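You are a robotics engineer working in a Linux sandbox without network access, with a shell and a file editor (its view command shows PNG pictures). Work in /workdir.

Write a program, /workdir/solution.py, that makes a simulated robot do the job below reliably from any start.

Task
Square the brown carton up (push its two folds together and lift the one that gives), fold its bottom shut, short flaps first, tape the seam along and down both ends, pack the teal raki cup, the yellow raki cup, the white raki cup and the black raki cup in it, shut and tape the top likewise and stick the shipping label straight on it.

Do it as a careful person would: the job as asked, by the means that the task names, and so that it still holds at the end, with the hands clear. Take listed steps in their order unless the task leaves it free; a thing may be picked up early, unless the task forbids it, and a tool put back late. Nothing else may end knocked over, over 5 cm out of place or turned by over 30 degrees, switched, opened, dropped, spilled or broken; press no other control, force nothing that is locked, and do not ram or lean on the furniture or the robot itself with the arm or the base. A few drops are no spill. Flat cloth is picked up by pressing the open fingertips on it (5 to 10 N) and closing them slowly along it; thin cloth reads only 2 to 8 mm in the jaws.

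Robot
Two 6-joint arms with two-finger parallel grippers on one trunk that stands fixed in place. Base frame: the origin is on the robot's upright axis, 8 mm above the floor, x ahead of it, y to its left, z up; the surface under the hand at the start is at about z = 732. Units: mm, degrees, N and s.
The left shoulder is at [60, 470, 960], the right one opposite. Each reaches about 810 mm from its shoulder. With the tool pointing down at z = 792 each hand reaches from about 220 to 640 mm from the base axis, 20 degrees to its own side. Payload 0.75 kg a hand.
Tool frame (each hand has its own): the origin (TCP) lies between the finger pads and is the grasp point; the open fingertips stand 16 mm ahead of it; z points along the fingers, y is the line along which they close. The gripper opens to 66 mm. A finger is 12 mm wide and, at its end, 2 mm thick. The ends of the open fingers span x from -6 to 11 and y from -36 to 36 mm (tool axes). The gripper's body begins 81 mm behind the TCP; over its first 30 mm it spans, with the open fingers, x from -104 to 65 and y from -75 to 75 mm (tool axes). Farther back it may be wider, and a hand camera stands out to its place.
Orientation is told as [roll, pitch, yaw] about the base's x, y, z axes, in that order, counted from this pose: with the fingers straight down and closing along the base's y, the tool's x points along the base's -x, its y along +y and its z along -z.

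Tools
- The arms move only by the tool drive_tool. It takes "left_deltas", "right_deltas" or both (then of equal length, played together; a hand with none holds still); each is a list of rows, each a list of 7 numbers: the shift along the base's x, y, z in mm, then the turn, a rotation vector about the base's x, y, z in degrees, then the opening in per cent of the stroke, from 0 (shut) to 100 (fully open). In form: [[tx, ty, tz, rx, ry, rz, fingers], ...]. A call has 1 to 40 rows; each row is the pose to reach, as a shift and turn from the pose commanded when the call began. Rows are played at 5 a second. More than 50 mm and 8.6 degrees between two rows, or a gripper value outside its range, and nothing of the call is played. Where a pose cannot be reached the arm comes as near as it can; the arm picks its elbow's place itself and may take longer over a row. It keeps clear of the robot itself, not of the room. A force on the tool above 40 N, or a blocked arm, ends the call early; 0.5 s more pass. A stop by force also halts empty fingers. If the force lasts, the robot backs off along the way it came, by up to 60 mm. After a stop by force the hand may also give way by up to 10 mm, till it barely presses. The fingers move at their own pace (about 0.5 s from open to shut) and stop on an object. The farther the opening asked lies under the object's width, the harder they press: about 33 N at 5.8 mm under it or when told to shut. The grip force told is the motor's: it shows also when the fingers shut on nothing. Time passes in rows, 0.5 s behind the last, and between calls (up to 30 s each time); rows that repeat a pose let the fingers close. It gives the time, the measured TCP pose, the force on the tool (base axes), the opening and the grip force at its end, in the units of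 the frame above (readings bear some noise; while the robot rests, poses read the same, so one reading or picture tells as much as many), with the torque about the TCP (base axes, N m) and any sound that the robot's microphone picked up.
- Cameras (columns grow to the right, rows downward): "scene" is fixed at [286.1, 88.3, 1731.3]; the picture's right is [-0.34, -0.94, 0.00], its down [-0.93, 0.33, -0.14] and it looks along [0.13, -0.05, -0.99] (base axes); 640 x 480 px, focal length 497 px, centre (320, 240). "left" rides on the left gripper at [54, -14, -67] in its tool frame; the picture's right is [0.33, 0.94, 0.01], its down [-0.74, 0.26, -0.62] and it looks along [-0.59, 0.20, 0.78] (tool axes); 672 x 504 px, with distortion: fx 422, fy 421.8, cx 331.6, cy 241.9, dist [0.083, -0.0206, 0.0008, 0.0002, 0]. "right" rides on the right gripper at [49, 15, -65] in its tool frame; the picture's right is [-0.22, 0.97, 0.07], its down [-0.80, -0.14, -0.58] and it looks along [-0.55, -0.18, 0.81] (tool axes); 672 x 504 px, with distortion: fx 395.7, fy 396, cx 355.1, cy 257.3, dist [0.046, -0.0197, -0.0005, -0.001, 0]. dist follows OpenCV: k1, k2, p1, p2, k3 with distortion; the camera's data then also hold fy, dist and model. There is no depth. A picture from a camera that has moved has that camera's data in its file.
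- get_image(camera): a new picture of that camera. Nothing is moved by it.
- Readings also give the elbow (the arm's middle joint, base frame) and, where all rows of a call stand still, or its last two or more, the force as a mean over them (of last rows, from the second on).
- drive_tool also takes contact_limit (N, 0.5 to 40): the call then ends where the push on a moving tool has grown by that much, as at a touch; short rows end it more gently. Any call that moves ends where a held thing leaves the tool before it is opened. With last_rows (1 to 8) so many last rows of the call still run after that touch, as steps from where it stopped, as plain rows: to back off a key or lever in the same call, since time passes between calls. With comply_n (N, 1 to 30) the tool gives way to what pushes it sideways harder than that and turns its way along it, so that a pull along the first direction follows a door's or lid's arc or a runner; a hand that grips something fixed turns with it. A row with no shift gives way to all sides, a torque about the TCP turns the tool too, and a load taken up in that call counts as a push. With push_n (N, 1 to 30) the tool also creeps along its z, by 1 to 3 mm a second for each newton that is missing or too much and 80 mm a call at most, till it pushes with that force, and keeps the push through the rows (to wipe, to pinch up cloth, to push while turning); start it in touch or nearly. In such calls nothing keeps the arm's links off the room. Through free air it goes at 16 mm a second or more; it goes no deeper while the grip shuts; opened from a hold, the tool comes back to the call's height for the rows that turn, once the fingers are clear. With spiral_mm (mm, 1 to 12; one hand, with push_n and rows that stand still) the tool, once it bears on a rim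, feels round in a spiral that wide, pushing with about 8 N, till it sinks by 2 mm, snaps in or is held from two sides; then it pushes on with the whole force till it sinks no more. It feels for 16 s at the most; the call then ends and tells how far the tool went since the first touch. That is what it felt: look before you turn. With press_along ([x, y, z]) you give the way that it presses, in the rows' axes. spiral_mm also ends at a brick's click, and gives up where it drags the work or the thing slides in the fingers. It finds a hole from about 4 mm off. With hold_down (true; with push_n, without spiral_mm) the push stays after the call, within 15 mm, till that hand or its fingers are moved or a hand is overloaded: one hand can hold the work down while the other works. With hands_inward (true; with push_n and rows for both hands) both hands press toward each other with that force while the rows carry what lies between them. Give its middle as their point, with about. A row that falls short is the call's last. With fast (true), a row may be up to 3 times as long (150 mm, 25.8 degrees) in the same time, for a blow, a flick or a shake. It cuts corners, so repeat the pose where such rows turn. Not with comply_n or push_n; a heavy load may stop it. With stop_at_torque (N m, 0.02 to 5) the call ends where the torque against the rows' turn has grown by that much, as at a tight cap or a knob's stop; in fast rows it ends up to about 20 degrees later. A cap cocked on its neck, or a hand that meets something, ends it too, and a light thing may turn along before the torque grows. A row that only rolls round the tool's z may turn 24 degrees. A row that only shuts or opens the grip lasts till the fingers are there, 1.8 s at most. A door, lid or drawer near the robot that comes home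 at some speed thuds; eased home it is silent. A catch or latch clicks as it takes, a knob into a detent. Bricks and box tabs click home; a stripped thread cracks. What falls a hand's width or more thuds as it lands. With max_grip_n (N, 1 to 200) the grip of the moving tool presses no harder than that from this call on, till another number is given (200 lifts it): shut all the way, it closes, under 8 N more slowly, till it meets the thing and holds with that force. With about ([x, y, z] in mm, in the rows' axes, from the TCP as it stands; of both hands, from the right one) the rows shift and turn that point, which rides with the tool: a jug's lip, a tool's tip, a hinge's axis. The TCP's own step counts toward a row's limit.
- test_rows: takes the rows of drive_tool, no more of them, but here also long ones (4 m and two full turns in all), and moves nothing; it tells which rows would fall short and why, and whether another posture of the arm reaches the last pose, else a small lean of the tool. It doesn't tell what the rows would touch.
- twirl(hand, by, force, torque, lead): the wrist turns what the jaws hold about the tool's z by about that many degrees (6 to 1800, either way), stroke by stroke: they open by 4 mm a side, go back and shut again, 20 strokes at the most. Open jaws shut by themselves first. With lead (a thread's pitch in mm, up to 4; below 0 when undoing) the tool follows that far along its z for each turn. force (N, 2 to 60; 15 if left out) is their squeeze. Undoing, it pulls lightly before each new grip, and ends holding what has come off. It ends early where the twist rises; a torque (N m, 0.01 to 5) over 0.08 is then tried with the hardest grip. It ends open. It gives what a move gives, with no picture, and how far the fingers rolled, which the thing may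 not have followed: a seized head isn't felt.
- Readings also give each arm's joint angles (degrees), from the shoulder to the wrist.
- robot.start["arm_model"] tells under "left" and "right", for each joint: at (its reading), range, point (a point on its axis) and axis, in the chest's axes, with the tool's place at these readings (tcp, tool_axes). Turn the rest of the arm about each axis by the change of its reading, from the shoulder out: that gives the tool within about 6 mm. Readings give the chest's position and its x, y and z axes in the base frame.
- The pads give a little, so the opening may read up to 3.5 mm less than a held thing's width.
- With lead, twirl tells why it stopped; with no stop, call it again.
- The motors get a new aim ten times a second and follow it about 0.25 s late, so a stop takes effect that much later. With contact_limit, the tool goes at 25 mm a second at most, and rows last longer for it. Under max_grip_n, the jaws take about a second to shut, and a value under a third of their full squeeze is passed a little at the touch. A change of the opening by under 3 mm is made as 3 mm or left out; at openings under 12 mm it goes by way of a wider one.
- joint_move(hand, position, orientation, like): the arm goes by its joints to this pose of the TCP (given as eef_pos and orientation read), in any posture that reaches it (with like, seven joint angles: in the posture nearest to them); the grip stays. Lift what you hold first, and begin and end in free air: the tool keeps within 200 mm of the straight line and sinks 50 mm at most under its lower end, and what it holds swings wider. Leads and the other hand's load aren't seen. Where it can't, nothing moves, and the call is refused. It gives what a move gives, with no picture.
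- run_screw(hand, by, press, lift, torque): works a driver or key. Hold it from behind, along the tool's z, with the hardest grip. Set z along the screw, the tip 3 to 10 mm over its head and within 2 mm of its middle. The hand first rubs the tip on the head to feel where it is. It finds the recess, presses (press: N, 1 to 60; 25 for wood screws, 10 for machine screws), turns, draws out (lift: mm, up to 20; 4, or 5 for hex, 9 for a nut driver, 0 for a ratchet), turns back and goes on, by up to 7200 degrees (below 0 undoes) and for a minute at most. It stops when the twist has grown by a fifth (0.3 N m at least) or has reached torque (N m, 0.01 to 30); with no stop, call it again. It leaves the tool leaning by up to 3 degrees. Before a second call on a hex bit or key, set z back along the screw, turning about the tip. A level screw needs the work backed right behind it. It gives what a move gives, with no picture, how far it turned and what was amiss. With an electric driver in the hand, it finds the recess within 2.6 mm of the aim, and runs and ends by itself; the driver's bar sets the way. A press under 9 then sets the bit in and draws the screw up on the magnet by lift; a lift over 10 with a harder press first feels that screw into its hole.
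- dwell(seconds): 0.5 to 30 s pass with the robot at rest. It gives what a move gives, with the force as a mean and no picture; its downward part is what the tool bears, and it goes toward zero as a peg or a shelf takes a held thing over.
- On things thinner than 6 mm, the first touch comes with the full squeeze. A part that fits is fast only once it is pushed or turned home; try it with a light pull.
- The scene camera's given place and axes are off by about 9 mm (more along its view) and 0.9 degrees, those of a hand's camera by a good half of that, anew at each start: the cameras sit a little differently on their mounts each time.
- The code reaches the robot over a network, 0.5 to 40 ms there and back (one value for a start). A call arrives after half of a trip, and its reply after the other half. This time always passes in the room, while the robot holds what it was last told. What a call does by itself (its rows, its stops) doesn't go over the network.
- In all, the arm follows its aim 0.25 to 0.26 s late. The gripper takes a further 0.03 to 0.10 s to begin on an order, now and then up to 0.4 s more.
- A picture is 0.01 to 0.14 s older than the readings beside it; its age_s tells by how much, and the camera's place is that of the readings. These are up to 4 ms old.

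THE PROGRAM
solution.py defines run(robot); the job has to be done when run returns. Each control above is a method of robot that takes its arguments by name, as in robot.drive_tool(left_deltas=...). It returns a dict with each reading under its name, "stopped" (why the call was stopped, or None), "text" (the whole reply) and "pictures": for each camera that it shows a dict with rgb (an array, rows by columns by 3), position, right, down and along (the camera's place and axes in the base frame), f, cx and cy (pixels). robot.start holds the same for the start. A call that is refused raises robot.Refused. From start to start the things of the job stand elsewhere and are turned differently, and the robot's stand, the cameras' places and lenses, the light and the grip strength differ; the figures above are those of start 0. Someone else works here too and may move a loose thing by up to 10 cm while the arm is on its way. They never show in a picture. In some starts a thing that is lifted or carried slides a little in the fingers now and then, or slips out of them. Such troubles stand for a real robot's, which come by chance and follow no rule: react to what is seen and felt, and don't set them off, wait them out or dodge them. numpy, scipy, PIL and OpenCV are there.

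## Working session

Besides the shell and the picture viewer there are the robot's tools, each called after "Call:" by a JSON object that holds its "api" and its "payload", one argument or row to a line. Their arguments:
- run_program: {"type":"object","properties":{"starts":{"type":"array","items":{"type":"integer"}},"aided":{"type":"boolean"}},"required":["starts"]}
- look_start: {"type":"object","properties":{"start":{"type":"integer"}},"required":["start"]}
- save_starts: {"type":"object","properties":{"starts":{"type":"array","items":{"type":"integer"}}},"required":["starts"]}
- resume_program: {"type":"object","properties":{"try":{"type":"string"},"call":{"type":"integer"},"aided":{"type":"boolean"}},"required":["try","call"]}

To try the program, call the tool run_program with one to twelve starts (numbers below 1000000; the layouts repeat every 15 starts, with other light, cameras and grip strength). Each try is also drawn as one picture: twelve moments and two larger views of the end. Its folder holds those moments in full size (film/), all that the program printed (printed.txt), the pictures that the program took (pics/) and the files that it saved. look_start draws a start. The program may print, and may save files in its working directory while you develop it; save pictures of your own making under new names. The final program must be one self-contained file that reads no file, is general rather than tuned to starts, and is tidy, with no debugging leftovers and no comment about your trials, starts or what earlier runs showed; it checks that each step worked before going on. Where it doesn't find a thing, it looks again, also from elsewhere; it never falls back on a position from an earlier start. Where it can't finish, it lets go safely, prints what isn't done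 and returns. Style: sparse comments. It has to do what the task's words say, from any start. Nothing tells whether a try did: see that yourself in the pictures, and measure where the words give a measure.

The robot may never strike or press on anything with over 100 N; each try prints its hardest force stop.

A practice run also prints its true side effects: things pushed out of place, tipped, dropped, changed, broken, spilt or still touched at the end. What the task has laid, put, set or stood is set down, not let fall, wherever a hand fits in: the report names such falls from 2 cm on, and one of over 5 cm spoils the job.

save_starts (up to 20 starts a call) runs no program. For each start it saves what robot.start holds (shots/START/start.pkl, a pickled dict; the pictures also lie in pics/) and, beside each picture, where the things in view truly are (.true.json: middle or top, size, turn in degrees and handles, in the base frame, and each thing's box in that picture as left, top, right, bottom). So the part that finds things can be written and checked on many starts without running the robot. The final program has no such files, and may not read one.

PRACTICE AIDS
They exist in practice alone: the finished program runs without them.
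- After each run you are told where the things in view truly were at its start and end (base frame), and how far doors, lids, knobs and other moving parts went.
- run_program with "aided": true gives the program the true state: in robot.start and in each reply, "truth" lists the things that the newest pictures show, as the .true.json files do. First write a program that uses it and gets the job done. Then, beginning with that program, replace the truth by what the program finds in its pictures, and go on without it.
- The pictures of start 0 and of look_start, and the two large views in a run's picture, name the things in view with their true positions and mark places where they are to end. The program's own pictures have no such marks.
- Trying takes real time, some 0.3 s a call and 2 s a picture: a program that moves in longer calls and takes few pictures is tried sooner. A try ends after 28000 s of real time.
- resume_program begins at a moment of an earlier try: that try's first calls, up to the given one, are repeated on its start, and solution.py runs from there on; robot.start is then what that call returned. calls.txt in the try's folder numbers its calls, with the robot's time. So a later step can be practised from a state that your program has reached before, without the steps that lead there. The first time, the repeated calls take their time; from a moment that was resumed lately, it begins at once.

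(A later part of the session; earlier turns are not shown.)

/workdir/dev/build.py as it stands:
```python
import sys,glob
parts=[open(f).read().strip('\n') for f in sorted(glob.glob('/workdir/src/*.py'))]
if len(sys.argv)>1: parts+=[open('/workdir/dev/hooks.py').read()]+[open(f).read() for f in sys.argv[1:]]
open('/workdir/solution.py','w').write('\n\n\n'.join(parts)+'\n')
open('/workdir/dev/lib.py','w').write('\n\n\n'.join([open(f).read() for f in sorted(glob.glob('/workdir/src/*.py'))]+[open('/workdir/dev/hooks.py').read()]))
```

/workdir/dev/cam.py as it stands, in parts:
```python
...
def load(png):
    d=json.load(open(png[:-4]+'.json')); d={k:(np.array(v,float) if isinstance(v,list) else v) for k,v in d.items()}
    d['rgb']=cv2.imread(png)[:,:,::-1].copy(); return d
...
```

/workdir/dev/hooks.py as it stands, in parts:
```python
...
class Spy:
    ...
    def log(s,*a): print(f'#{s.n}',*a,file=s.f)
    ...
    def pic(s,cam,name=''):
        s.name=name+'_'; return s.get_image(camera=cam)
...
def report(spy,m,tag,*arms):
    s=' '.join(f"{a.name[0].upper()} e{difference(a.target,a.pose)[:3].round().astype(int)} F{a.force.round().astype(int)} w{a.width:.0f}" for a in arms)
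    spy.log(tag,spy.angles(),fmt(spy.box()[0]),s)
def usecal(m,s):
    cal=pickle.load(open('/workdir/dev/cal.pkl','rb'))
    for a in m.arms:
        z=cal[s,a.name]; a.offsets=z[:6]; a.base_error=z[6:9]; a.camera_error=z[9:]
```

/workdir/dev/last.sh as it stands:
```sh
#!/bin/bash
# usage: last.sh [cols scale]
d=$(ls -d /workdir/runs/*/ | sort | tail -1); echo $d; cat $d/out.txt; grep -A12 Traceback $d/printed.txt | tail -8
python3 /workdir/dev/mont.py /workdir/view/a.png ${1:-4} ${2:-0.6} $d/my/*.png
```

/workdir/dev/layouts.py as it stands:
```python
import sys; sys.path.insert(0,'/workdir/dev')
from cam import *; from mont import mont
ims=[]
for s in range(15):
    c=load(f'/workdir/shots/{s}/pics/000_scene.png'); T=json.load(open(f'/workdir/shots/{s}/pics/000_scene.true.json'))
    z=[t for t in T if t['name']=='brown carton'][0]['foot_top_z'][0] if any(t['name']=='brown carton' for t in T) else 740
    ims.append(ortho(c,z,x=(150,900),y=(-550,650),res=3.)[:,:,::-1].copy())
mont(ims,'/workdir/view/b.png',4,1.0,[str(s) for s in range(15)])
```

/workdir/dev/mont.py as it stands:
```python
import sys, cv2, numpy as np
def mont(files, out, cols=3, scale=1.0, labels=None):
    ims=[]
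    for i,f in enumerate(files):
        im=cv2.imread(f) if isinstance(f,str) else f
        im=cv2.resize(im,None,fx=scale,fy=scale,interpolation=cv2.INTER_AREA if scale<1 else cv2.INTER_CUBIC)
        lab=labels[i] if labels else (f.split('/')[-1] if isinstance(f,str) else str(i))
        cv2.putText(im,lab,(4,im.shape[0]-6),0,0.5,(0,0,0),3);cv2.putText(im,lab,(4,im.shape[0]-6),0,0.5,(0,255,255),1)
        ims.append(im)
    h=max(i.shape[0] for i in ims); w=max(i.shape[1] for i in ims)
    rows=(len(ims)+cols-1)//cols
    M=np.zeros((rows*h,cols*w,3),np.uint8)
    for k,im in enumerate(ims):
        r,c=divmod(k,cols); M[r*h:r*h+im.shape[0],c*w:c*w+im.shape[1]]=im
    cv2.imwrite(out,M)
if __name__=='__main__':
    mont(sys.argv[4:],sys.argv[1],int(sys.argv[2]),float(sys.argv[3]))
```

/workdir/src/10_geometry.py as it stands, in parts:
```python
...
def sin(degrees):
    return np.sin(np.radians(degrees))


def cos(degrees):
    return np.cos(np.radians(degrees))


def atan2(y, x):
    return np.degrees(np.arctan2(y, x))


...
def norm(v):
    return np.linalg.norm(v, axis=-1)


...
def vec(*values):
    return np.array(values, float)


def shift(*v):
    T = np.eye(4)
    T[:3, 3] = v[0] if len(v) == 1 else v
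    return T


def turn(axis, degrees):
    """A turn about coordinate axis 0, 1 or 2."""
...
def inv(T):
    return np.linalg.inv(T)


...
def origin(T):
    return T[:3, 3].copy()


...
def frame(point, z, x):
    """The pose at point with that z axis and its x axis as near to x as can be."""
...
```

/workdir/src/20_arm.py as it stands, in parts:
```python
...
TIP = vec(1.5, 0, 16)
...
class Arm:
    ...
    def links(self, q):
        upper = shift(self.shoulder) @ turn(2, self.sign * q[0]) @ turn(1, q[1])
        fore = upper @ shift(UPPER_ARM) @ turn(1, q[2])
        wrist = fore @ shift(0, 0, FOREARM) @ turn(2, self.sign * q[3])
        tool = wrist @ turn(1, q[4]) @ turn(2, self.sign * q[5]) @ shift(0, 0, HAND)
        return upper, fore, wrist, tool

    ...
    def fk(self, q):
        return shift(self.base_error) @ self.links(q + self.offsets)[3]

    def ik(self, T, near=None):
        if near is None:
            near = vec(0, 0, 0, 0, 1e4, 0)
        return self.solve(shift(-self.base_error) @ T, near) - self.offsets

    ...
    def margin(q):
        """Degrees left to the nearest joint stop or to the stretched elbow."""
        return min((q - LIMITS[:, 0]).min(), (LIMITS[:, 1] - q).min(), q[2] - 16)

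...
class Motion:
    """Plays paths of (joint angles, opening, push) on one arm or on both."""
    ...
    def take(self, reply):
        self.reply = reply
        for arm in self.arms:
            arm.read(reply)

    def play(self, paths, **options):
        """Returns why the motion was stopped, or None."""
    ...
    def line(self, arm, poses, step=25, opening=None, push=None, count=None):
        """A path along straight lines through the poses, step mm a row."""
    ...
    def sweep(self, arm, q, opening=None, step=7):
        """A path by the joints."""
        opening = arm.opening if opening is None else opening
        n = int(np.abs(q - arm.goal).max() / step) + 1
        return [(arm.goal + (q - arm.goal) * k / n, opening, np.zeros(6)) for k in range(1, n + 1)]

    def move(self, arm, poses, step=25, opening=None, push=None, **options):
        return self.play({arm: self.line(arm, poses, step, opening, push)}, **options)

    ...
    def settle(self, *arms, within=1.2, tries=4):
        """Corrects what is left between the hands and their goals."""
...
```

View /workdir/view/a.png

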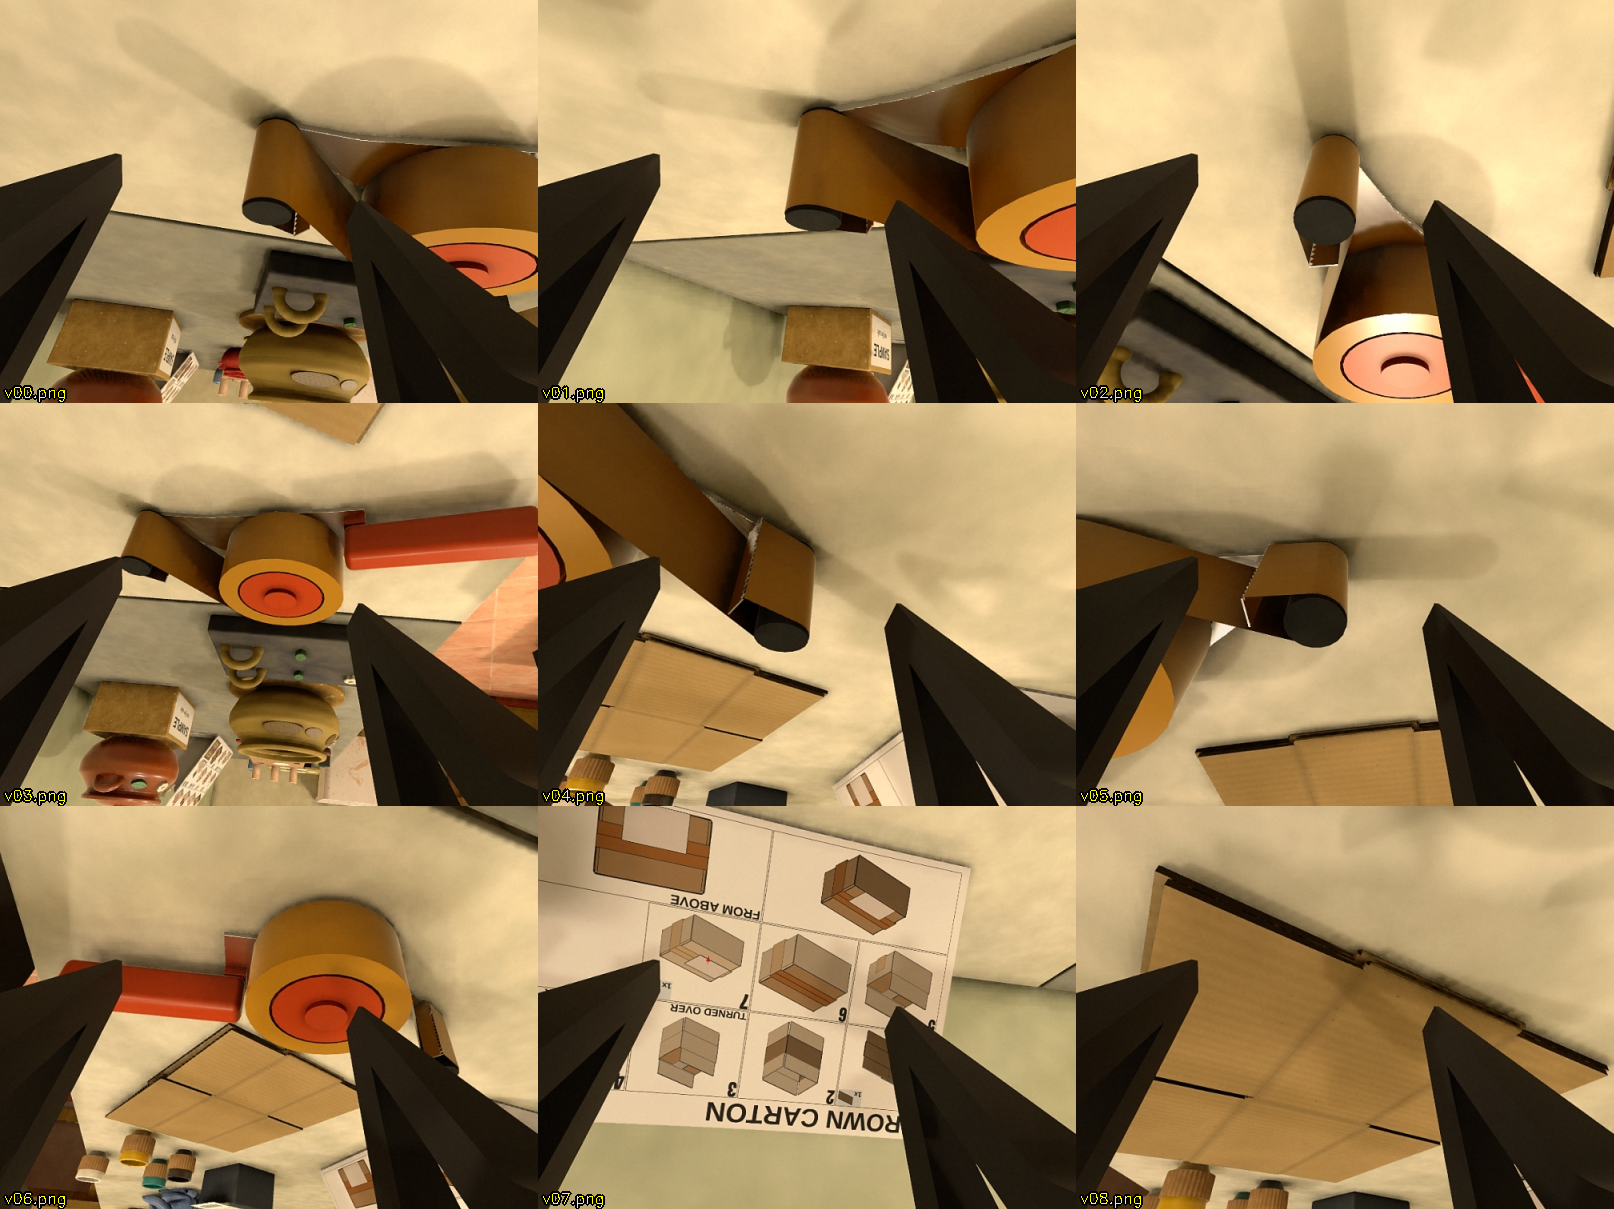

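View /workdir/view/b.png

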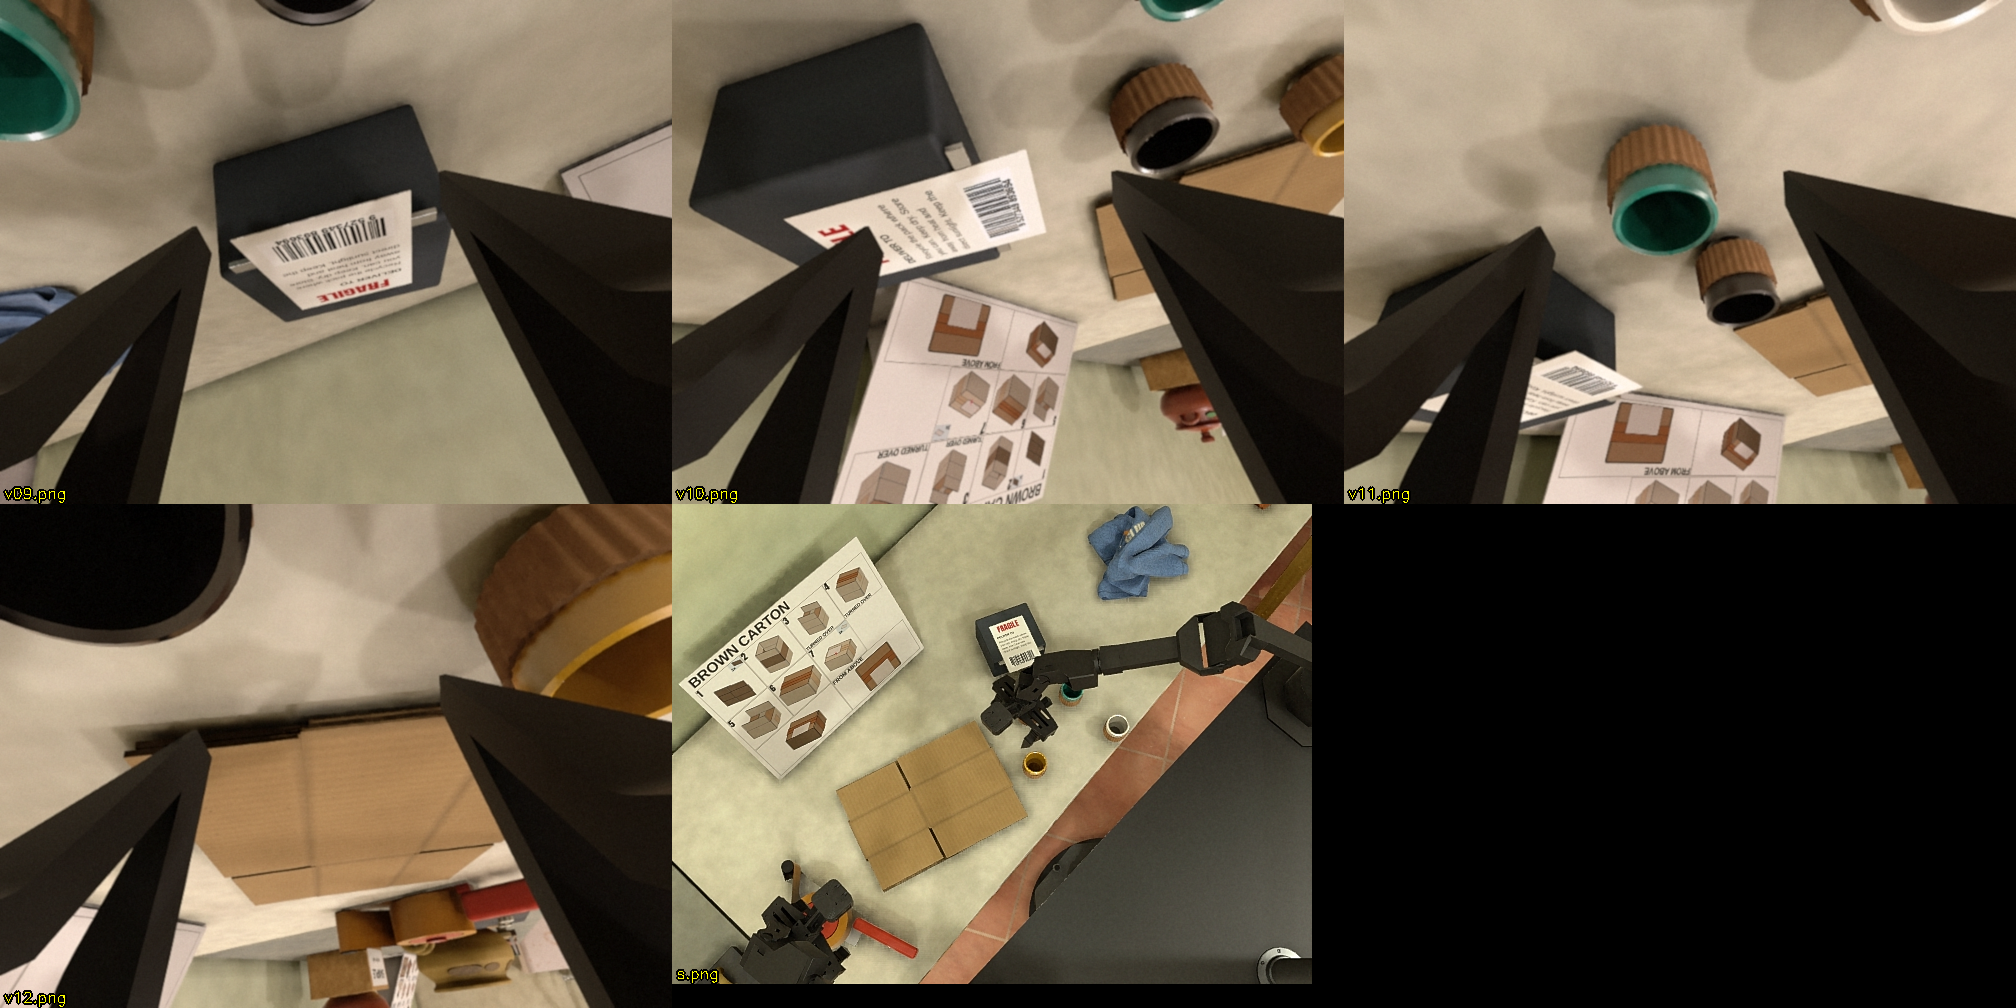

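```bash
cd /workdir && sed -i "s#true.json'))#true.json'))['things']#" dev/layouts.py && python3 dev/layouts.py; python3 - <<'E'
import json
for s in (0,1,7):
  for c in ('scene','left'):
    for t in json.load(open(f'/workdir/shots/{s}/pics/000_{c}.true.json'))['things']:
        if 'gun' in t['name'] or 'tape' in t['name'] or 'goal' in t['name']: print(s,t)
print({k:v for k,v in json.load(open(f'/workdir/shots/0/pics/000_scene.true.json')).items() if k!='things'})
E
```

```text
{'time_s': 0.0}
```

View /workdir/view/b.png

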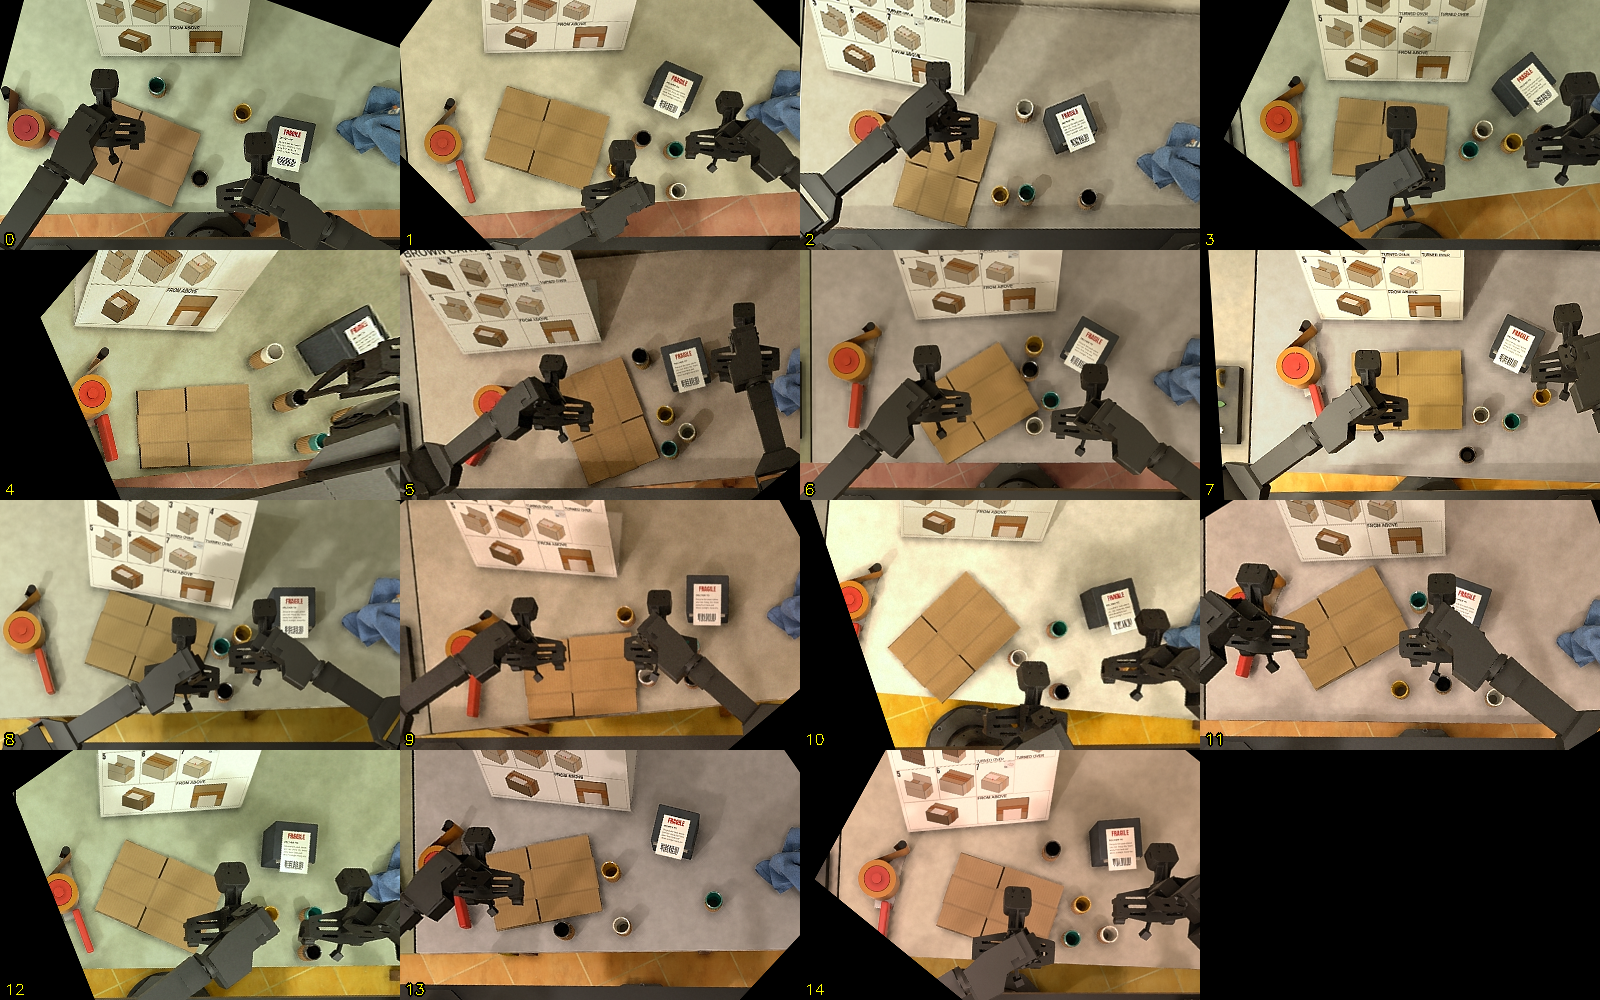

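```bash
cd /workdir && cut -c1-200 runs/009_start7/out.txt | head -30; python3 -c "import matplotlib; print(matplotlib.__version__)"; python3 -c "import mujoco"; python3 - <<'E'
import json,glob
for f in sorted(glob.glob('/workdir/runs/009_start7/my/*.json'))[:3]:
    d=json.load(open(f))['truth']
    for k in d:
        if 'gun' in k or 'leaf' in k: print(d[k])
E
```

```text
#2 up wall   2   2 178 bot LRFB   0   ?   0   ? top   0  -0   0   ? [472  71 750][  0   0 -90] L e[-1  1 -3] F[ 2 -1  0] w0 R e[ 1 -1 -1] F[0 0 0] w50
#6 up wall   2   2 178 bot LRFB   0   ?   0   0 top   0  -0   ?   ? [472  71 750][  0   0 -90] L e[1 0 0] F[ 0  0 -1] w0 R e[-1  0 -1] F[ 0  1 -2] w50
#6 [ 19.2  29.6  99.6  60.8  48.4 160.5] [ 18.1  30.3  98.7  68.   54.  161.3]
#7 near wall   2   2 178 bot LRFB   0   ?   ?   0 top   0  -0   0   ? [472  71 750][  0   0 -90] L e[11 -4 21] F[-8  4 23] w0 R e[-3 -1 -3] F[-2 -1  1] w50
#9 >> stopped in row 1 (left hand): the force on the tool passed its limit at 40 N (the readings are from after the stop); the commanded pose is now the measured one
#9 near wall   2   2 178 bot LRFB   0   ?   ?   0 top   0  -0   0   ? [472  71 750][  0   0 -90] L e[0 0 0] F[-2  0  4] w10 R e[ 0  0 -1] F[0 0 0] w50
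#10 down wall   2   2 178 bot LRFB   0   ?   ?   0 top   0  -0   0   ? [472  71 750][  0   0 -90] L e[15 -6 36] F[-7  3 28] w0 R e[0 0 1] F[0 0 0] w50
#14 in wall   2   2 178 bot LRFB   0  -0   ?   0 top   0   ?   ?   0 [472  73 750][  0   0 -90] L e[15 -6 36] F[-8  3 28] w0 R e[-3  0 -1] F[-1 -1  0] w50
#16 th10 wall   2   2 178 bot LRFB   0  -0   ?   0 top   0   ?  -0   0 [472  82 756][  0  -3 -90] L e[15 -6 36] F[-8  3 28] w0 R e[-3  1 -1] F[-1  0 -2] w50
#18 th25 wall   2   2 178 bot LRFB   0  -0   ?   0 top   0   ?  -0   0 [472  92 763][  0  -8 -90] L e[15 -6 36] F[-7  3 27] w0 R e[-3  0 -2] F[-1  0 -2] w50
#20 th45 wall   2   2 178 bot LRFB   0  -0  -0   0 top   0   ?  -0   ? [473 119 772][  0 -13 -90] L e[15 -6 36] F[-8  2 28] w0 R e[-2  0 -2] F[ 1  0 -2] w50
#22 th65 wall   2   2 178 bot LRFB   0  -0  -0   0 top   0   ?  -0   ? [475 143 778][  1 -17 -89] L e[15 -6 36] F[-6  5 28] w0 R e[ 1 -5 -2] F[-2 -3  0] w50
#23 >> right hand out of reach, approached as far as the arm can: row 4 (row 4: joint 6 at its end (1 is at the shoulder); short by 6.0 mm and 1.0 degrees)
#24 th85 wall   2   2 178 bot LRFB   0  -0  -0   0 top   0   ?  -0   ? [475 143 779][  1 -18 -89] L e[16 -6 36] F[-8  5 29] w0 R e[ -1 -31 -13] F[-2 -4  1] w50
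#26 Lout wall   2   2 178 bot LRFB   0  -0   ?   0 top   0   ?   ?   0 [474 147 779][  0 -18 -90] L e[ 6 -3  9] F[ 1  0 -1] w0 R e[ -5 -27 -13] F[-3 -3  0] w50
#27 >> right hand out of reach, approached as far as the arm can: row 1 (row 1: joint 6 at its end (1 is at the shoulder); short by 33.0 mm and 4.0 degrees)
#28 th100 wall   2   2 178 bot LRFB   0  -0   ?   0 top   0   ?   ?   0 [474 149 780][  0 -18 -90] R e[ -4 -57 -13] F[-2 -2  0] w50
#29 >> right hand out of reach, approached as far as the arm can: row 1 (row 1: joint 6 at its end (1 is at the shoulder); short by 30.0 mm and 5.0 degrees)
#30 th115 wall   2   2 178 bot LRFB   0  -0   ?   0 top   0   ?   ?   0 [474 149 779][  0 -18 -90] R e[ -4 -89  -7] F[-2 -2  1] w50
#31 >> right hand out of reach, approached as far as the arm can: row 1 (row 1: joint 6 at its end (1 is at the shoulder); short by 29.0 mm and 6.0 degrees)
#32 th130 wall   2   2 178 bot LRFB   0  -0   ?   0 top   0   ?   ?   0 [474 150 780][  1 -18 -89] R e[   1 -110   10] F[-2 -2  0] w50
#33 >> right hand out of reach, approached as far as the arm can: row 1 (row 1: joint 6 at its end (1 is at the shoulder); short by 36.0 mm and 8.0 degrees)
#33 th115 wall   2   2 178 bot LRFB   0  -0   ?   0 top   0   ?   ?   0 [474 151 780][  1 -18 -89] R e[ -4 -86 -15] F[-2 -2  0] w50
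#34 >> right hand out of reach, approached as far as the arm can: row 1 (row 1: joint 6 at its end (1 is at the shoulder); short by 28.0 mm and 6.0 degrees)
#34 th100 wall   2   2 178 bot LRFB   0  -0   ?   0 top   0   ?   ?   0 [474 151 780][  1 -18 -90] R e[ -6 -52 -23] F[-3 -2  1] w50
#35 >> right hand out of reach, approached as far as the arm can: row 1 (row 1: joint 6 at its end (1 is at the shoulder); short by 27.0 mm and 5.0 degrees)
#35 th85 wall   2   2 178 bot LRFB   0  -0   ?   0 top   0   ?   ?   0 [474 151 780][  1 -18 -89] R e[ -6 -19 -21] F[-2 -2  1] w50
#36 >> right hand out of reach, approached as far as the arm can: row 1 (row 1: joint 6 at its end (1 is at the shoulder); short by 25.0 mm and 2.0 degrees)
#36 th70 wall   2   2 178 bot LRFB   0  -0   ?   0 top   0   ?   ?   0 [474 151 781][  1 -18 -89] R e[ -7  10 -11] F[-2 -2  0] w50
#37 >> right hand out of reach, approached as far as the arm can: row 1 (row 1: joint 6 at its end (1 is at the shoulder); short by 20.0 mm and 1.0 degrees)
{'name': 'red tape gun', 'centre': [513.0, 282.0, 779.0], 'size': [307.0, 125.0, 58.0], 'yaw': 15.0, 'tilt': 0, 'foot_top_z': [750.0, 808.0], 'handles': [[428.0, 241.0, 779.0]]}
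{'name': 'red tape gun', 'centre': [513.0, 282.0, 779.0], 'size': [307.0, 125.0, 58.0], 'yaw': 15.0, 'tilt': 0, 'foot_top_z': [750.0, 808.0], 'handles': [[428.0, 241.0, 779.0]]}
{'name': 'red tape gun', 'centre': [513.0, 282.0, 779.0], 'size': [307.0, 125.0, 58.0], 'yaw': 15.0, 'tilt': 0, 'foot_top_z': [750.0, 808.0], 'handles': [[428.0, 241.0, 779.0]]}Traceback (most recent call last):
  File "<string>", line 1, in <module>
    import matplotlib; print(matplotlib.__version__)
    ^^^^^^^^^^^^^^^^^
ModuleNotFoundError: No module named 'matplotlib'
```

```bash
cd /workdir && python3 -c "import mujoco; print(mujoco.__version__)" 2>&1; cat > exp/sq.py <<'E'
def fork(C,th,g,phi,s):
    c=vec(95+140*cos(th),0,3.5+140*sin(th)); low=c-s*vec(cos(th),0,sin(th))+3.5*vec(sin(th),0,-cos(th))
    up=vec(-sin(phi),0,cos(phi))
    return C@frame(low+up*g/2,[-cos(phi),0,-sin(phi)],-Y)@shift(-TIP)
def forkat(C,th,g=50):
    phi=max(45,th/2); s=(g*cos(phi)-3.5-3.5*cos(th))/max(sin(th),.1)
    return fork(C,th,g,phi,min(s,6+th*.4))
def run(robot):
    spy=Spy(robot); m=Motion(spy); usecal(m,7); L,R=m.arms
    C=shift(471.7,71,749.7)@turn(2,-90)
    stop=C@frame([-102,0,2],[cos(78),0,-sin(78)],-X)@shift(-TIP)
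    up=shift(0,0,90)
    f0=C@shift(12,0,0)@inv(C)@fork(C,1.3,50,45,0)
    m.play({L:m.sweep(L,L.ik(up@stop),0),R:m.sweep(R,R.ik(up@f0),50)}); m.settle(L,R);  report(spy,m,'up',L,R); spy.log(L.q,R.q)
    up=shift(0,0,14)
    m.play({L:m.line(L,up@stop,opening=50),R:m.line(R,up@f0)}); report(spy,m,'near',L,R)
    m.play({L:m.line(L,stop,3),R:m.line(R,f0,3)}); report(spy,m,'down',L,R)
    spy.pic('right');spy.pic('left');spy.pic('scene')
    m.move(R,fork(C,1.3,50,45,7),3); report(spy,m,'in',L,R)
    for a,b in((2,6),(6,12),(12,25),(25,45)):
        m.move(R,[forkat(C,t) for t in np.arange(a+2,b+.1,2)],6,push=[0,4,0]); spy.pic('scene'); report(spy,m,f'th{b}',L,R)
    spy.pic('right');spy.pic('left')
E
python3 dev/build.py exp/sq.py
```

```text
3.10.0
```

Call:
{"api": "run_program", "payload": {
  "starts": [7],
  "aided": true
}}

```text
start 7: the program ran to its end; ended at 19 s after 20 calls; force stops 0; side effects: pk carton right is still touched; pk carton left is still touched; picture: runs/010_start7/film.png
truly, at the start (base frame, mm): brown carton middle [472.0, 71.0, 751.0], turned -90.0 degrees; teal raki cup middle [374.0, -305.0, 774.0], turned -58.0 degrees; brown carton inside top [432.0, 71.0, 823.0], turned -90.0 degrees; yellow raki cup middle [446.0, -394.0, 774.0], turned 70.0 degrees; white raki cup middle [393.0, -216.0, 774.0], turned 126.0 degrees; black raki cup middle [278.0, -176.0, 774.0], turned 14.0 degrees; shipping label middle [570.0, -307.0, 825.0], turned -116.0 degrees; brown carton left bottom flap middle [394.0, 96.0, 758.0], turned to 0.0 degrees (shut 90.0, open 0.0); brown carton front bottom flap middle [390.0, 70.0, 751.0], turned to 0.0 degrees (shut 90.0, open 0.0); brown carton back bottom flap middle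 [391.0, -69.0, 760.0], turned to 0.0 degrees (shut 90.0, open 0.0); brown carton left wall middle [472.0, 96.0, 758.0], turned to 2.0 degrees (shut 90.0, open 0.0); brown carton back wall middle [473.0, -69.0, 760.0], turned to 178.0 degrees (shut 90.0, open 0.0); label feeder middle [594.0, -319.0, 787.0], turned -116.0 degrees; brown carton right wall middle [473.0, -94.0, 754.0], turned to 2.0 degrees (shut 90.0, open 0.0); brown carton left top flap middle [549.0, 97.0, 758.0], turned to 0.0 degrees (shut 90.0, open 0.0); brown carton front top flap middle [553.0, 71.0, 751.0], turned to 0.0 degrees (shut 90.0, open 0.0)
truly, at the end (base frame, mm): brown carton middle [471.0, 113.0, 775.0], turned -90.0 degrees; teal raki cup middle [374.0, -305.0, 774.0], turned -58.0 degrees; brown carton inside top [432.0, 131.0, 845.0], turned -90.0 degrees; yellow raki cup middle [446.0, -394.0, 774.0], turned 70.0 degrees; white raki cup middle [393.0, -216.0, 774.0], turned 126.0 degrees; black raki cup middle [278.0, -176.0, 774.0], turned 14.0 degrees; shipping label middle [570.0, -307.0, 825.0], turned -116.0 degrees; brown carton left wall middle [471.0, 139.0, 775.0], turned to 2.0 degrees (shut 90.0, open 0.0); brown carton right wall middle [471.0, -46.0, 819.0], turned to 2.0 degrees (shut 90.0, open 0.0); brown carton left top flap middle [549.0, 139.0, 775.0], turned to 0.0 degrees (shut 90.0, open 0.0); brown carton left bottom flap middle [394.0, 139.0, 775.0], turned to 0.0 degrees (shut 90.0, open 0.0); brown carton back wall middle [471.0, -20.0, 819.0], turned to 178.0 degrees (shut 90.0, open 0.0); brown carton front top flap middle [553.0, 113.0, 775.0], turned to -0.0 degrees (shut 90.0, open 0.0); brown carton right bottom flap middle [394.0, -46.0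, 819.0], turned to -0.0 degrees (shut 90.0, open 0.0); brown carton right top flap middle [549.0, -46.0, 819.0], turned to -0.0 degrees (shut 90.0, open 0.0); brown carton front bottom flap middle [390.0, 113.0, 775.0], turned to -0.0 degrees (shut 90.0, open 0.0)
truly, parts that move: brown carton left bottom flap turns from 90 (shut) to 0 (open) degrees: 0 at the start, 0 to 0 on the way, 0 at the end; brown carton front bottom flap turns from 90 (shut) to 0 (open) degrees: 0 at the start, 0 to 0 on the way, -0 at the end; brown carton back bottom flap turns from 90 (shut) to 0 (open) degrees: 0 at the start, 0 to 0 on the way, 0 at the end; brown carton left wall turns from 90 (shut) to 0 (open) degrees: 2 at the start, 2 to 2 on the way, 2 at the end; brown carton back wall turns from 90 (shut) to 0 (open) degrees: 178 at the start, 178 to 178 on the way, 178 at the end; brown carton right wall turns from 90 (shut) to 0 (open) degrees: 2 at the start, 2 to 2 on the way, 2 at the end; brown carton left top flap turns from 90 (shut) to 0 (open) degrees: 0 at the start, 0 to 0 on the way, 0 at the end; brown carton front top flap turns from 90 (shut) to 0 (open) degrees: 0 at the start, 0 to 0 on the way, -0 at the end
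```

```bash
cd /workdir && dev/last.sh 3 0.7
```

```text
/workdir/runs/010_start7/
#4 up wall   2   2 178 bot LRFB   0   ?   ?   0 top   0  -0   0   ? [472  71 750][  0   0 -90] L e[0 0 1] F[ 1  0 -1] w0 R e[ 0  0 -1] F[1 0 0] w50
#4 [ 30.7  31.3  84.2  15.3  56.9 -65.1] [ 19.7  30.   96.1  60.4  52.6 -11.4]
#5 near wall   2   2 178 bot LRFB   0   ?   ?   0 top   0  -0   ?   0 [472  71 750][  0   0 -90] L e[ 2  0 12] F[-1  0  1] w50 R e[1 0 1] F[-2 -1  0] w50
#6 down wall   2   2 178 bot LRFB   0   ?   ?   0 top   0  -0   0   0 [472  71 750][  0   0 -90] L e[ 2 -1 12] F[0 0 1] w50 R e[0 0 1] F[-2 -1  1] w50
#10 in wall   2   2 178 bot LRFB   0  -0   ?   0 top   0  -0   ?   0 [472  76 750][  0   0 -90] L e[ 2 -1 12] F[1 0 1] w50 R e[ 0 -1  1] F[-2 -1  1] w50
#12 th6 wall   2   2 178 bot LRFB   0  -0  -0   ? top   0  -0  -0   ? [469  92 753][  0  -2 -91] L e[ 2 -1 12] F[ 1 -1  1] w50 R e[-10  14   1] F[ 0  0 -1] w50
#14 th12 wall   2   2 178 bot LRFB   0  -0  -0   ? top   0  -0  -0   ? [469  96 757][  0  -4 -91] L e[ 2 -1 12] F[0 0 1] w50 R e[-10  13   2] F[ 0 -1 -2] w50
#16 th25 wall   2   2 178 bot LRFB   0  -0  -0   ? top   0  -0  -0   ? [469 106 764][  0  -8 -91] L e[ 2 -1 12] F[-1 -1  1] w50 R e[-10  13   2] F[ 1  0 -2] w50
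#18 th45 wall   2   2 178 bot LRFB   0  -0  -0   ? top   0  -0  -0   ? [471 113 774][  0 -15 -90] L e[ 3  1 14] F[-2  4 14] w51 R e[-3  2 -2] F[ 0 -5 -2] w51
```

View /workdir/view/a.png

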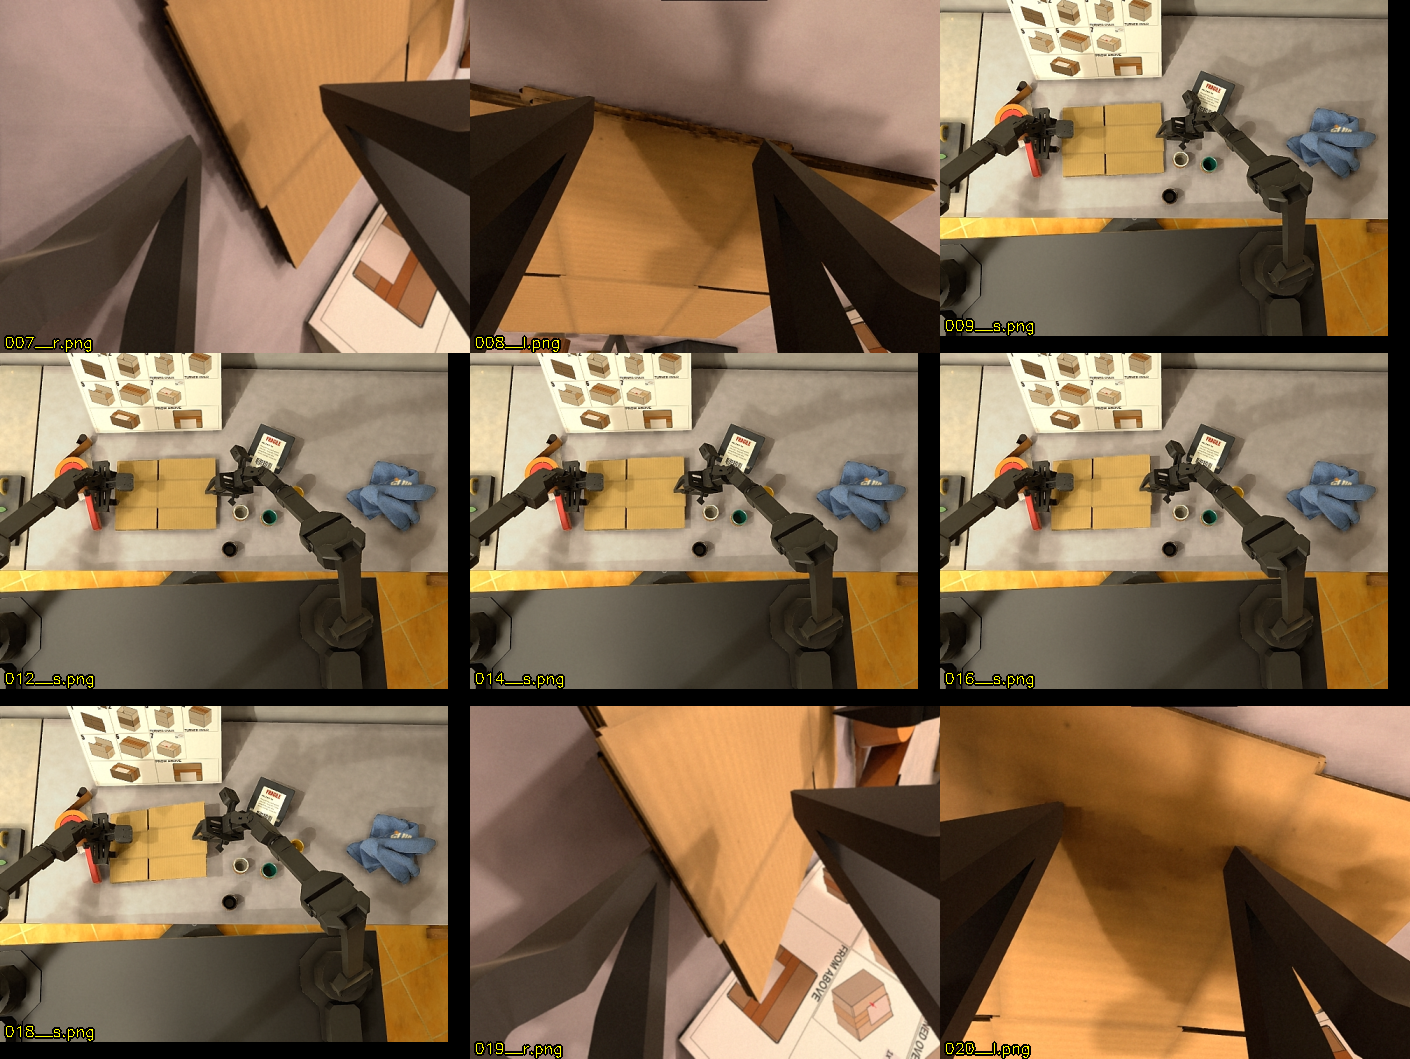

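```bash
cd /workdir && cat > exp/lag.py <<'E'
def run(robot):
    spy=Spy(robot); m=Motion(spy); L,R=m.arms; rng=np.random.default_rng(1); D=[]
    def pose(a):
        while True:
            p=vec(rng.uniform(350,600),-a.sign*rng.uniform(170,450),rng.uniform(960,1050)); h=atan2(*(p-a.shoulder)[1::-1])
            T=shift(p)@turn(2,h+rng.uniform(-70,70))@turn(1,180-rng.uniform(0,60))@turn(2,rng.uniform(-100,100)); q=a.ik(T)
            if a.margin(q)>15 and q[4]>20 and norm(origin(a.fk(q))-p)<1: return q
    for a in m.arms:
        q=pose(a); T=a.fk(q)
        m.take(spy.joint_move(hand=a.name,position=origin(T).tolist(),orientation=Rotation.from_matrix(T[:3,:3]@np.diag([-1,1,-1])).as_euler('xyz',degrees=True).tolist(),like=np.insert(q,2,0).tolist()))
        a.aim=T; a.goal=q; a.command=lambda q,s,p,a=a:a.links(q)[3]; spy.log(a.q-q)
    for k in range(16):
        Q={a:pose(a) for a in m.arms}; S={a:rng.choice([-1,1],6) for a in m.arms}
        for f,step in ((-3,7),(0,1),(3,1),(0,.3),(-3,3)):
            old={a:a.goal for a in m.arms}
            m.play({a:m.sweep(a,Q[a]+f*S[a],step=step) for a in m.arms})
            for a in m.arms: D.append((a.name,step,a.goal,a.goal-old[a],a.q,a.force,spy.last[a.name+'_moment']))
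        m.take(spy.dwell(seconds=2))
        for a in m.arms: D.append((a.name,0,a.goal,a.goal-old[a],a.q,a.force,spy.last[a.name+'_moment']))
    pickle.dump(D,open('lag.pkl','wb'))
E
python3 dev/build.py exp/lag.py
```

```text
(no output)
```

Call:
{"api": "run_program", "payload": {
  "starts": [7,10],
  "aided": true
}}

```text
start 7: the program ran to its end; ended at 219 s after 98 calls; force stops 0; side effects: none; picture: runs/011_start7/film.png
truly, at the start (base frame, mm): brown carton middle [472.0, 71.0, 751.0], turned -90.0 degrees; teal raki cup middle [374.0, -305.0, 774.0], turned -58.0 degrees; brown carton inside top [432.0, 71.0, 823.0], turned -90.0 degrees; yellow raki cup middle [446.0, -394.0, 774.0], turned 70.0 degrees; white raki cup middle [393.0, -216.0, 774.0], turned 126.0 degrees; black raki cup middle [278.0, -176.0, 774.0], turned 14.0 degrees; shipping label middle [570.0, -307.0, 825.0], turned -116.0 degrees; brown carton left bottom flap middle [394.0, 96.0, 758.0], turned to 0.0 degrees (shut 90.0, open 0.0); brown carton front bottom flap middle [390.0, 70.0, 751.0], turned to 0.0 degrees (shut 90.0, open 0.0); brown carton back bottom flap middle [391.0, -69.0, 760.0], turned to 0.0 degrees (shut 90.0, open 0.0); brown carton left wall middle [472.0, 96.0, 758.0], turned to 2.0 degrees (shut 90.0, open 0.0); brown carton back wall middle [473.0, -69.0, 760.0], turned to 178.0 degrees (shut 90.0, open 0.0); label feeder middle [594.0, -319.0, 787.0], turned -116.0 degrees; brown carton right wall middle [473.0, -94.0, 754.0], turned to 2.0 degrees (shut 90.0, open 0.0); brown carton left top flap middle [549.0, 97.0, 758.0], turned to 0.0 degrees (shut 90.0, open 0.0); brown carton front top flap middle [553.0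, 71.0, 751.0], turned to 0.0 degrees (shut 90.0, open 0.0)
truly, at the end (base frame, mm): brown carton middle [472.0, 71.0, 751.0], turned -90.0 degrees; teal raki cup middle [374.0, -305.0, 774.0], turned -58.0 degrees; brown carton inside top [432.0, 71.0, 823.0], turned -90.0 degrees; yellow raki cup middle [446.0, -394.0, 774.0], turned 70.0 degrees; white raki cup middle [393.0, -216.0, 774.0], turned 126.0 degrees; shipping label middle [570.0, -307.0, 825.0], turned -116.0 degrees; red tape gun middle [500.0, 289.0, 779.0], turned 14.0 degrees; brown carton back bottom flap middle [391.0, -69.0, 760.0], turned to 0.0 degrees (shut 90.0, open 0.0); brown carton left wall middle [472.0, 96.0, 758.0], turned to 2.0 degrees (shut 90.0, open 0.0); brown carton left top flap middle [549.0, 97.0, 758.0], turned to 0.0 degrees (shut 90.0, open 0.0); brown carton right wall middle [473.0, -94.0, 754.0], turned to 2.0 degrees (shut 90.0, open 0.0); brown carton left bottom flap middle [394.0, 96.0, 758.0], turned to 0.0 degrees (shut 90.0, open 0.0); brown carton back wall middle [473.0, -69.0, 760.0], turned to 178.0 degrees (shut 90.0, open 0.0); brown carton front top flap middle [553.0, 71.0, 751.0], turned to 0.0 degrees (shut 90.0, open 0.0); brown carton front bottom flap middle [390.0, 70.0, 751.0], turned to 0.0 degrees (shut 90.0, open 0.0); brown carton right top flap middle [550.0, -94.0, 754.0], turned to -0.0 degrees (shut 90.0, open 0.0)
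truly, parts that move: brown carton left bottom flap turns from 90 (shut) to 0 (open) degrees: 0 at the start, 0 to 0 on the way, 0 at the end; brown carton front bottom flap turns from 90 (shut) to 0 (open) degrees: 0 at the start, 0 to 0 on the way, 0 at the end; brown carton back bottom flap turns from 90 (shut) to 0 (open) degrees: 0 at the start, 0 to 0 on the way, 0 at the end; brown carton left wall turns from 90 (shut) to 0 (open) degrees: 2 at the start, 2 to 2 on the way, 2 at the end; brown carton back wall turns from 90 (shut) to 0 (open) degrees: 178 at the start, 178 to 178 on the way, 178 at the end; brown carton right wall turns from 90 (shut) to 0 (open) degrees: 2 at the start, 2 to 2 on the way, 2 at the end; brown carton left top flap turns from 90 (shut) to 0 (open) degrees: 0 at the start, 0 to 0 on the way, 0 at the end; brown carton front top flap turns from 90 (shut) to 0 (open) degrees: 0 at the start, 0 to 0 on the way, 0 at the end

start 10: the program ran to its end; ended at 215 s after 98 calls; force stops 0; side effects: none; picture: runs/011_start10/film.png
truly, at the start (base frame, mm): brown carton middle [445.0, 216.0, 736.0], turned -46.0 degrees; teal raki cup middle [511.0, -132.0, 759.0], turned 174.0 degrees; brown carton inside top [416.0, 189.0, 808.0], turned -46.0 degrees; yellow raki cup middle [383.0, -344.0, 759.0], turned 33.0 degrees; white raki cup middle [429.0, -16.0, 759.0], turned -61.0 degrees; black raki cup middle [330.0, -137.0, 759.0], turned 114.0 degrees; shipping label middle [552.0, -290.0, 810.0], turned -76.0 degrees; label feeder middle [578.0, -284.0, 772.0], turned -76.0 degrees; brown carton left bottom flap middle [372.0, 181.0, 743.0], turned to 0.0 degrees (shut 90.0, open 0.0); brown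 carton front bottom flap middle [386.0, 160.0, 736.0], turned to -0.0 degrees (shut 90.0, open 0.0); brown carton back bottom flap middle [483.0, 59.0, 745.0], turned to 0.0 degrees (shut 90.0, open 0.0); brown carton right bottom flap middle [503.0, 43.0, 739.0], turned to -0.0 degrees (shut 90.0, open 0.0); brown carton left wall middle [428.0, 234.0, 743.0], turned to 2.0 degrees (shut 90.0, open 0.0); brown carton back wall middle [542.0, 115.0, 745.0], turned to 178.0 degrees (shut 90.0, open 0.0); brown carton left top flap middle [484.0, 288.0, 743.0], turned to 0.0 degrees (shut 90.0, open 0.0); brown carton front top flap middle [504.0, 272.0, 736.0], turned to -0.0 degrees (shut 90.0, open 0.0)
truly, at the end (base frame, mm): brown carton middle [445.0, 216.0, 736.0], turned -46.0 degrees; teal raki cup middle [511.0, -132.0, 759.0], turned 174.0 degrees; brown carton inside top [416.0, 189.0, 808.0], turned -46.0 degrees; yellow raki cup middle [383.0, -344.0, 759.0], turned 33.0 degrees; white raki cup middle [429.0, -16.0, 759.0], turned -61.0 degrees; black raki cup middle [330.0, -137.0, 759.0], turned 114.0 degrees; shipping label middle [552.0, -290.0, 810.0], turned -76.0 degrees; brown carton left wall middle [428.0, 234.0, 743.0], turned to 2.0 degrees (shut 90.0, open 0.0); brown carton left top flap middle [484.0, 288.0, 743.0], turned to 0.0 degrees (shut 90.0, open 0.0); brown carton front top flap middle [504.0, 272.0, 736.0], turned to -0.0 degrees (shut 90.0, open 0.0); brown carton left bottom flap middle [372.0, 181.0, 743.0], turned to 0.0 degrees (shut 90.0, open 0.0); brown carton back wall middle [542.0, 115.0, 745.0], turned to 178.0 degrees (shut 90.0, open 0.0); brown carton front bottom flap middle [386.0, 160.0, 736.0], turned to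 -0.0 degrees (shut 90.0, open 0.0); brown carton back top flap middle [600.0, 171.0, 745.0], turned to 0.0 degrees (shut 90.0, open 0.0); brown carton back bottom flap middle [483.0, 59.0, 745.0], turned to 0.0 degrees (shut 90.0, open 0.0); brown carton right bottom flap middle [503.0, 43.0, 739.0], turned to -0.0 degrees (shut 90.0, open 0.0)
truly, parts that move: brown carton left bottom flap turns from 90 (shut) to 0 (open) degrees: 0 at the start, 0 to 0 on the way, 0 at the end; brown carton front bottom flap turns from 90 (shut) to 0 (open) degrees: -0 at the start, -0 to -0 on the way, -0 at the end; brown carton back bottom flap turns from 90 (shut) to 0 (open) degrees: 0 at the start, 0 to 0 on the way, 0 at the end; brown carton right bottom flap turns from 90 (shut) to 0 (open) degrees: -0 at the start, -0 to -0 on the way, -0 at the end; brown carton left wall turns from 90 (shut) to 0 (open) degrees: 2 at the start, 2 to 2 on the way, 2 at the end; brown carton back wall turns from 90 (shut) to 0 (open) degrees: 178 at the start, 178 to 178 on the way, 178 at the end; brown carton left top flap turns from 90 (shut) to 0 (open) degrees: 0 at the start, 0 to 0 on the way, 0 at the end; brown carton front top flap turns from 90 (shut) to 0 (open) degrees: -0 at the start, -0 to -0 on the way, -0 at the end
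```

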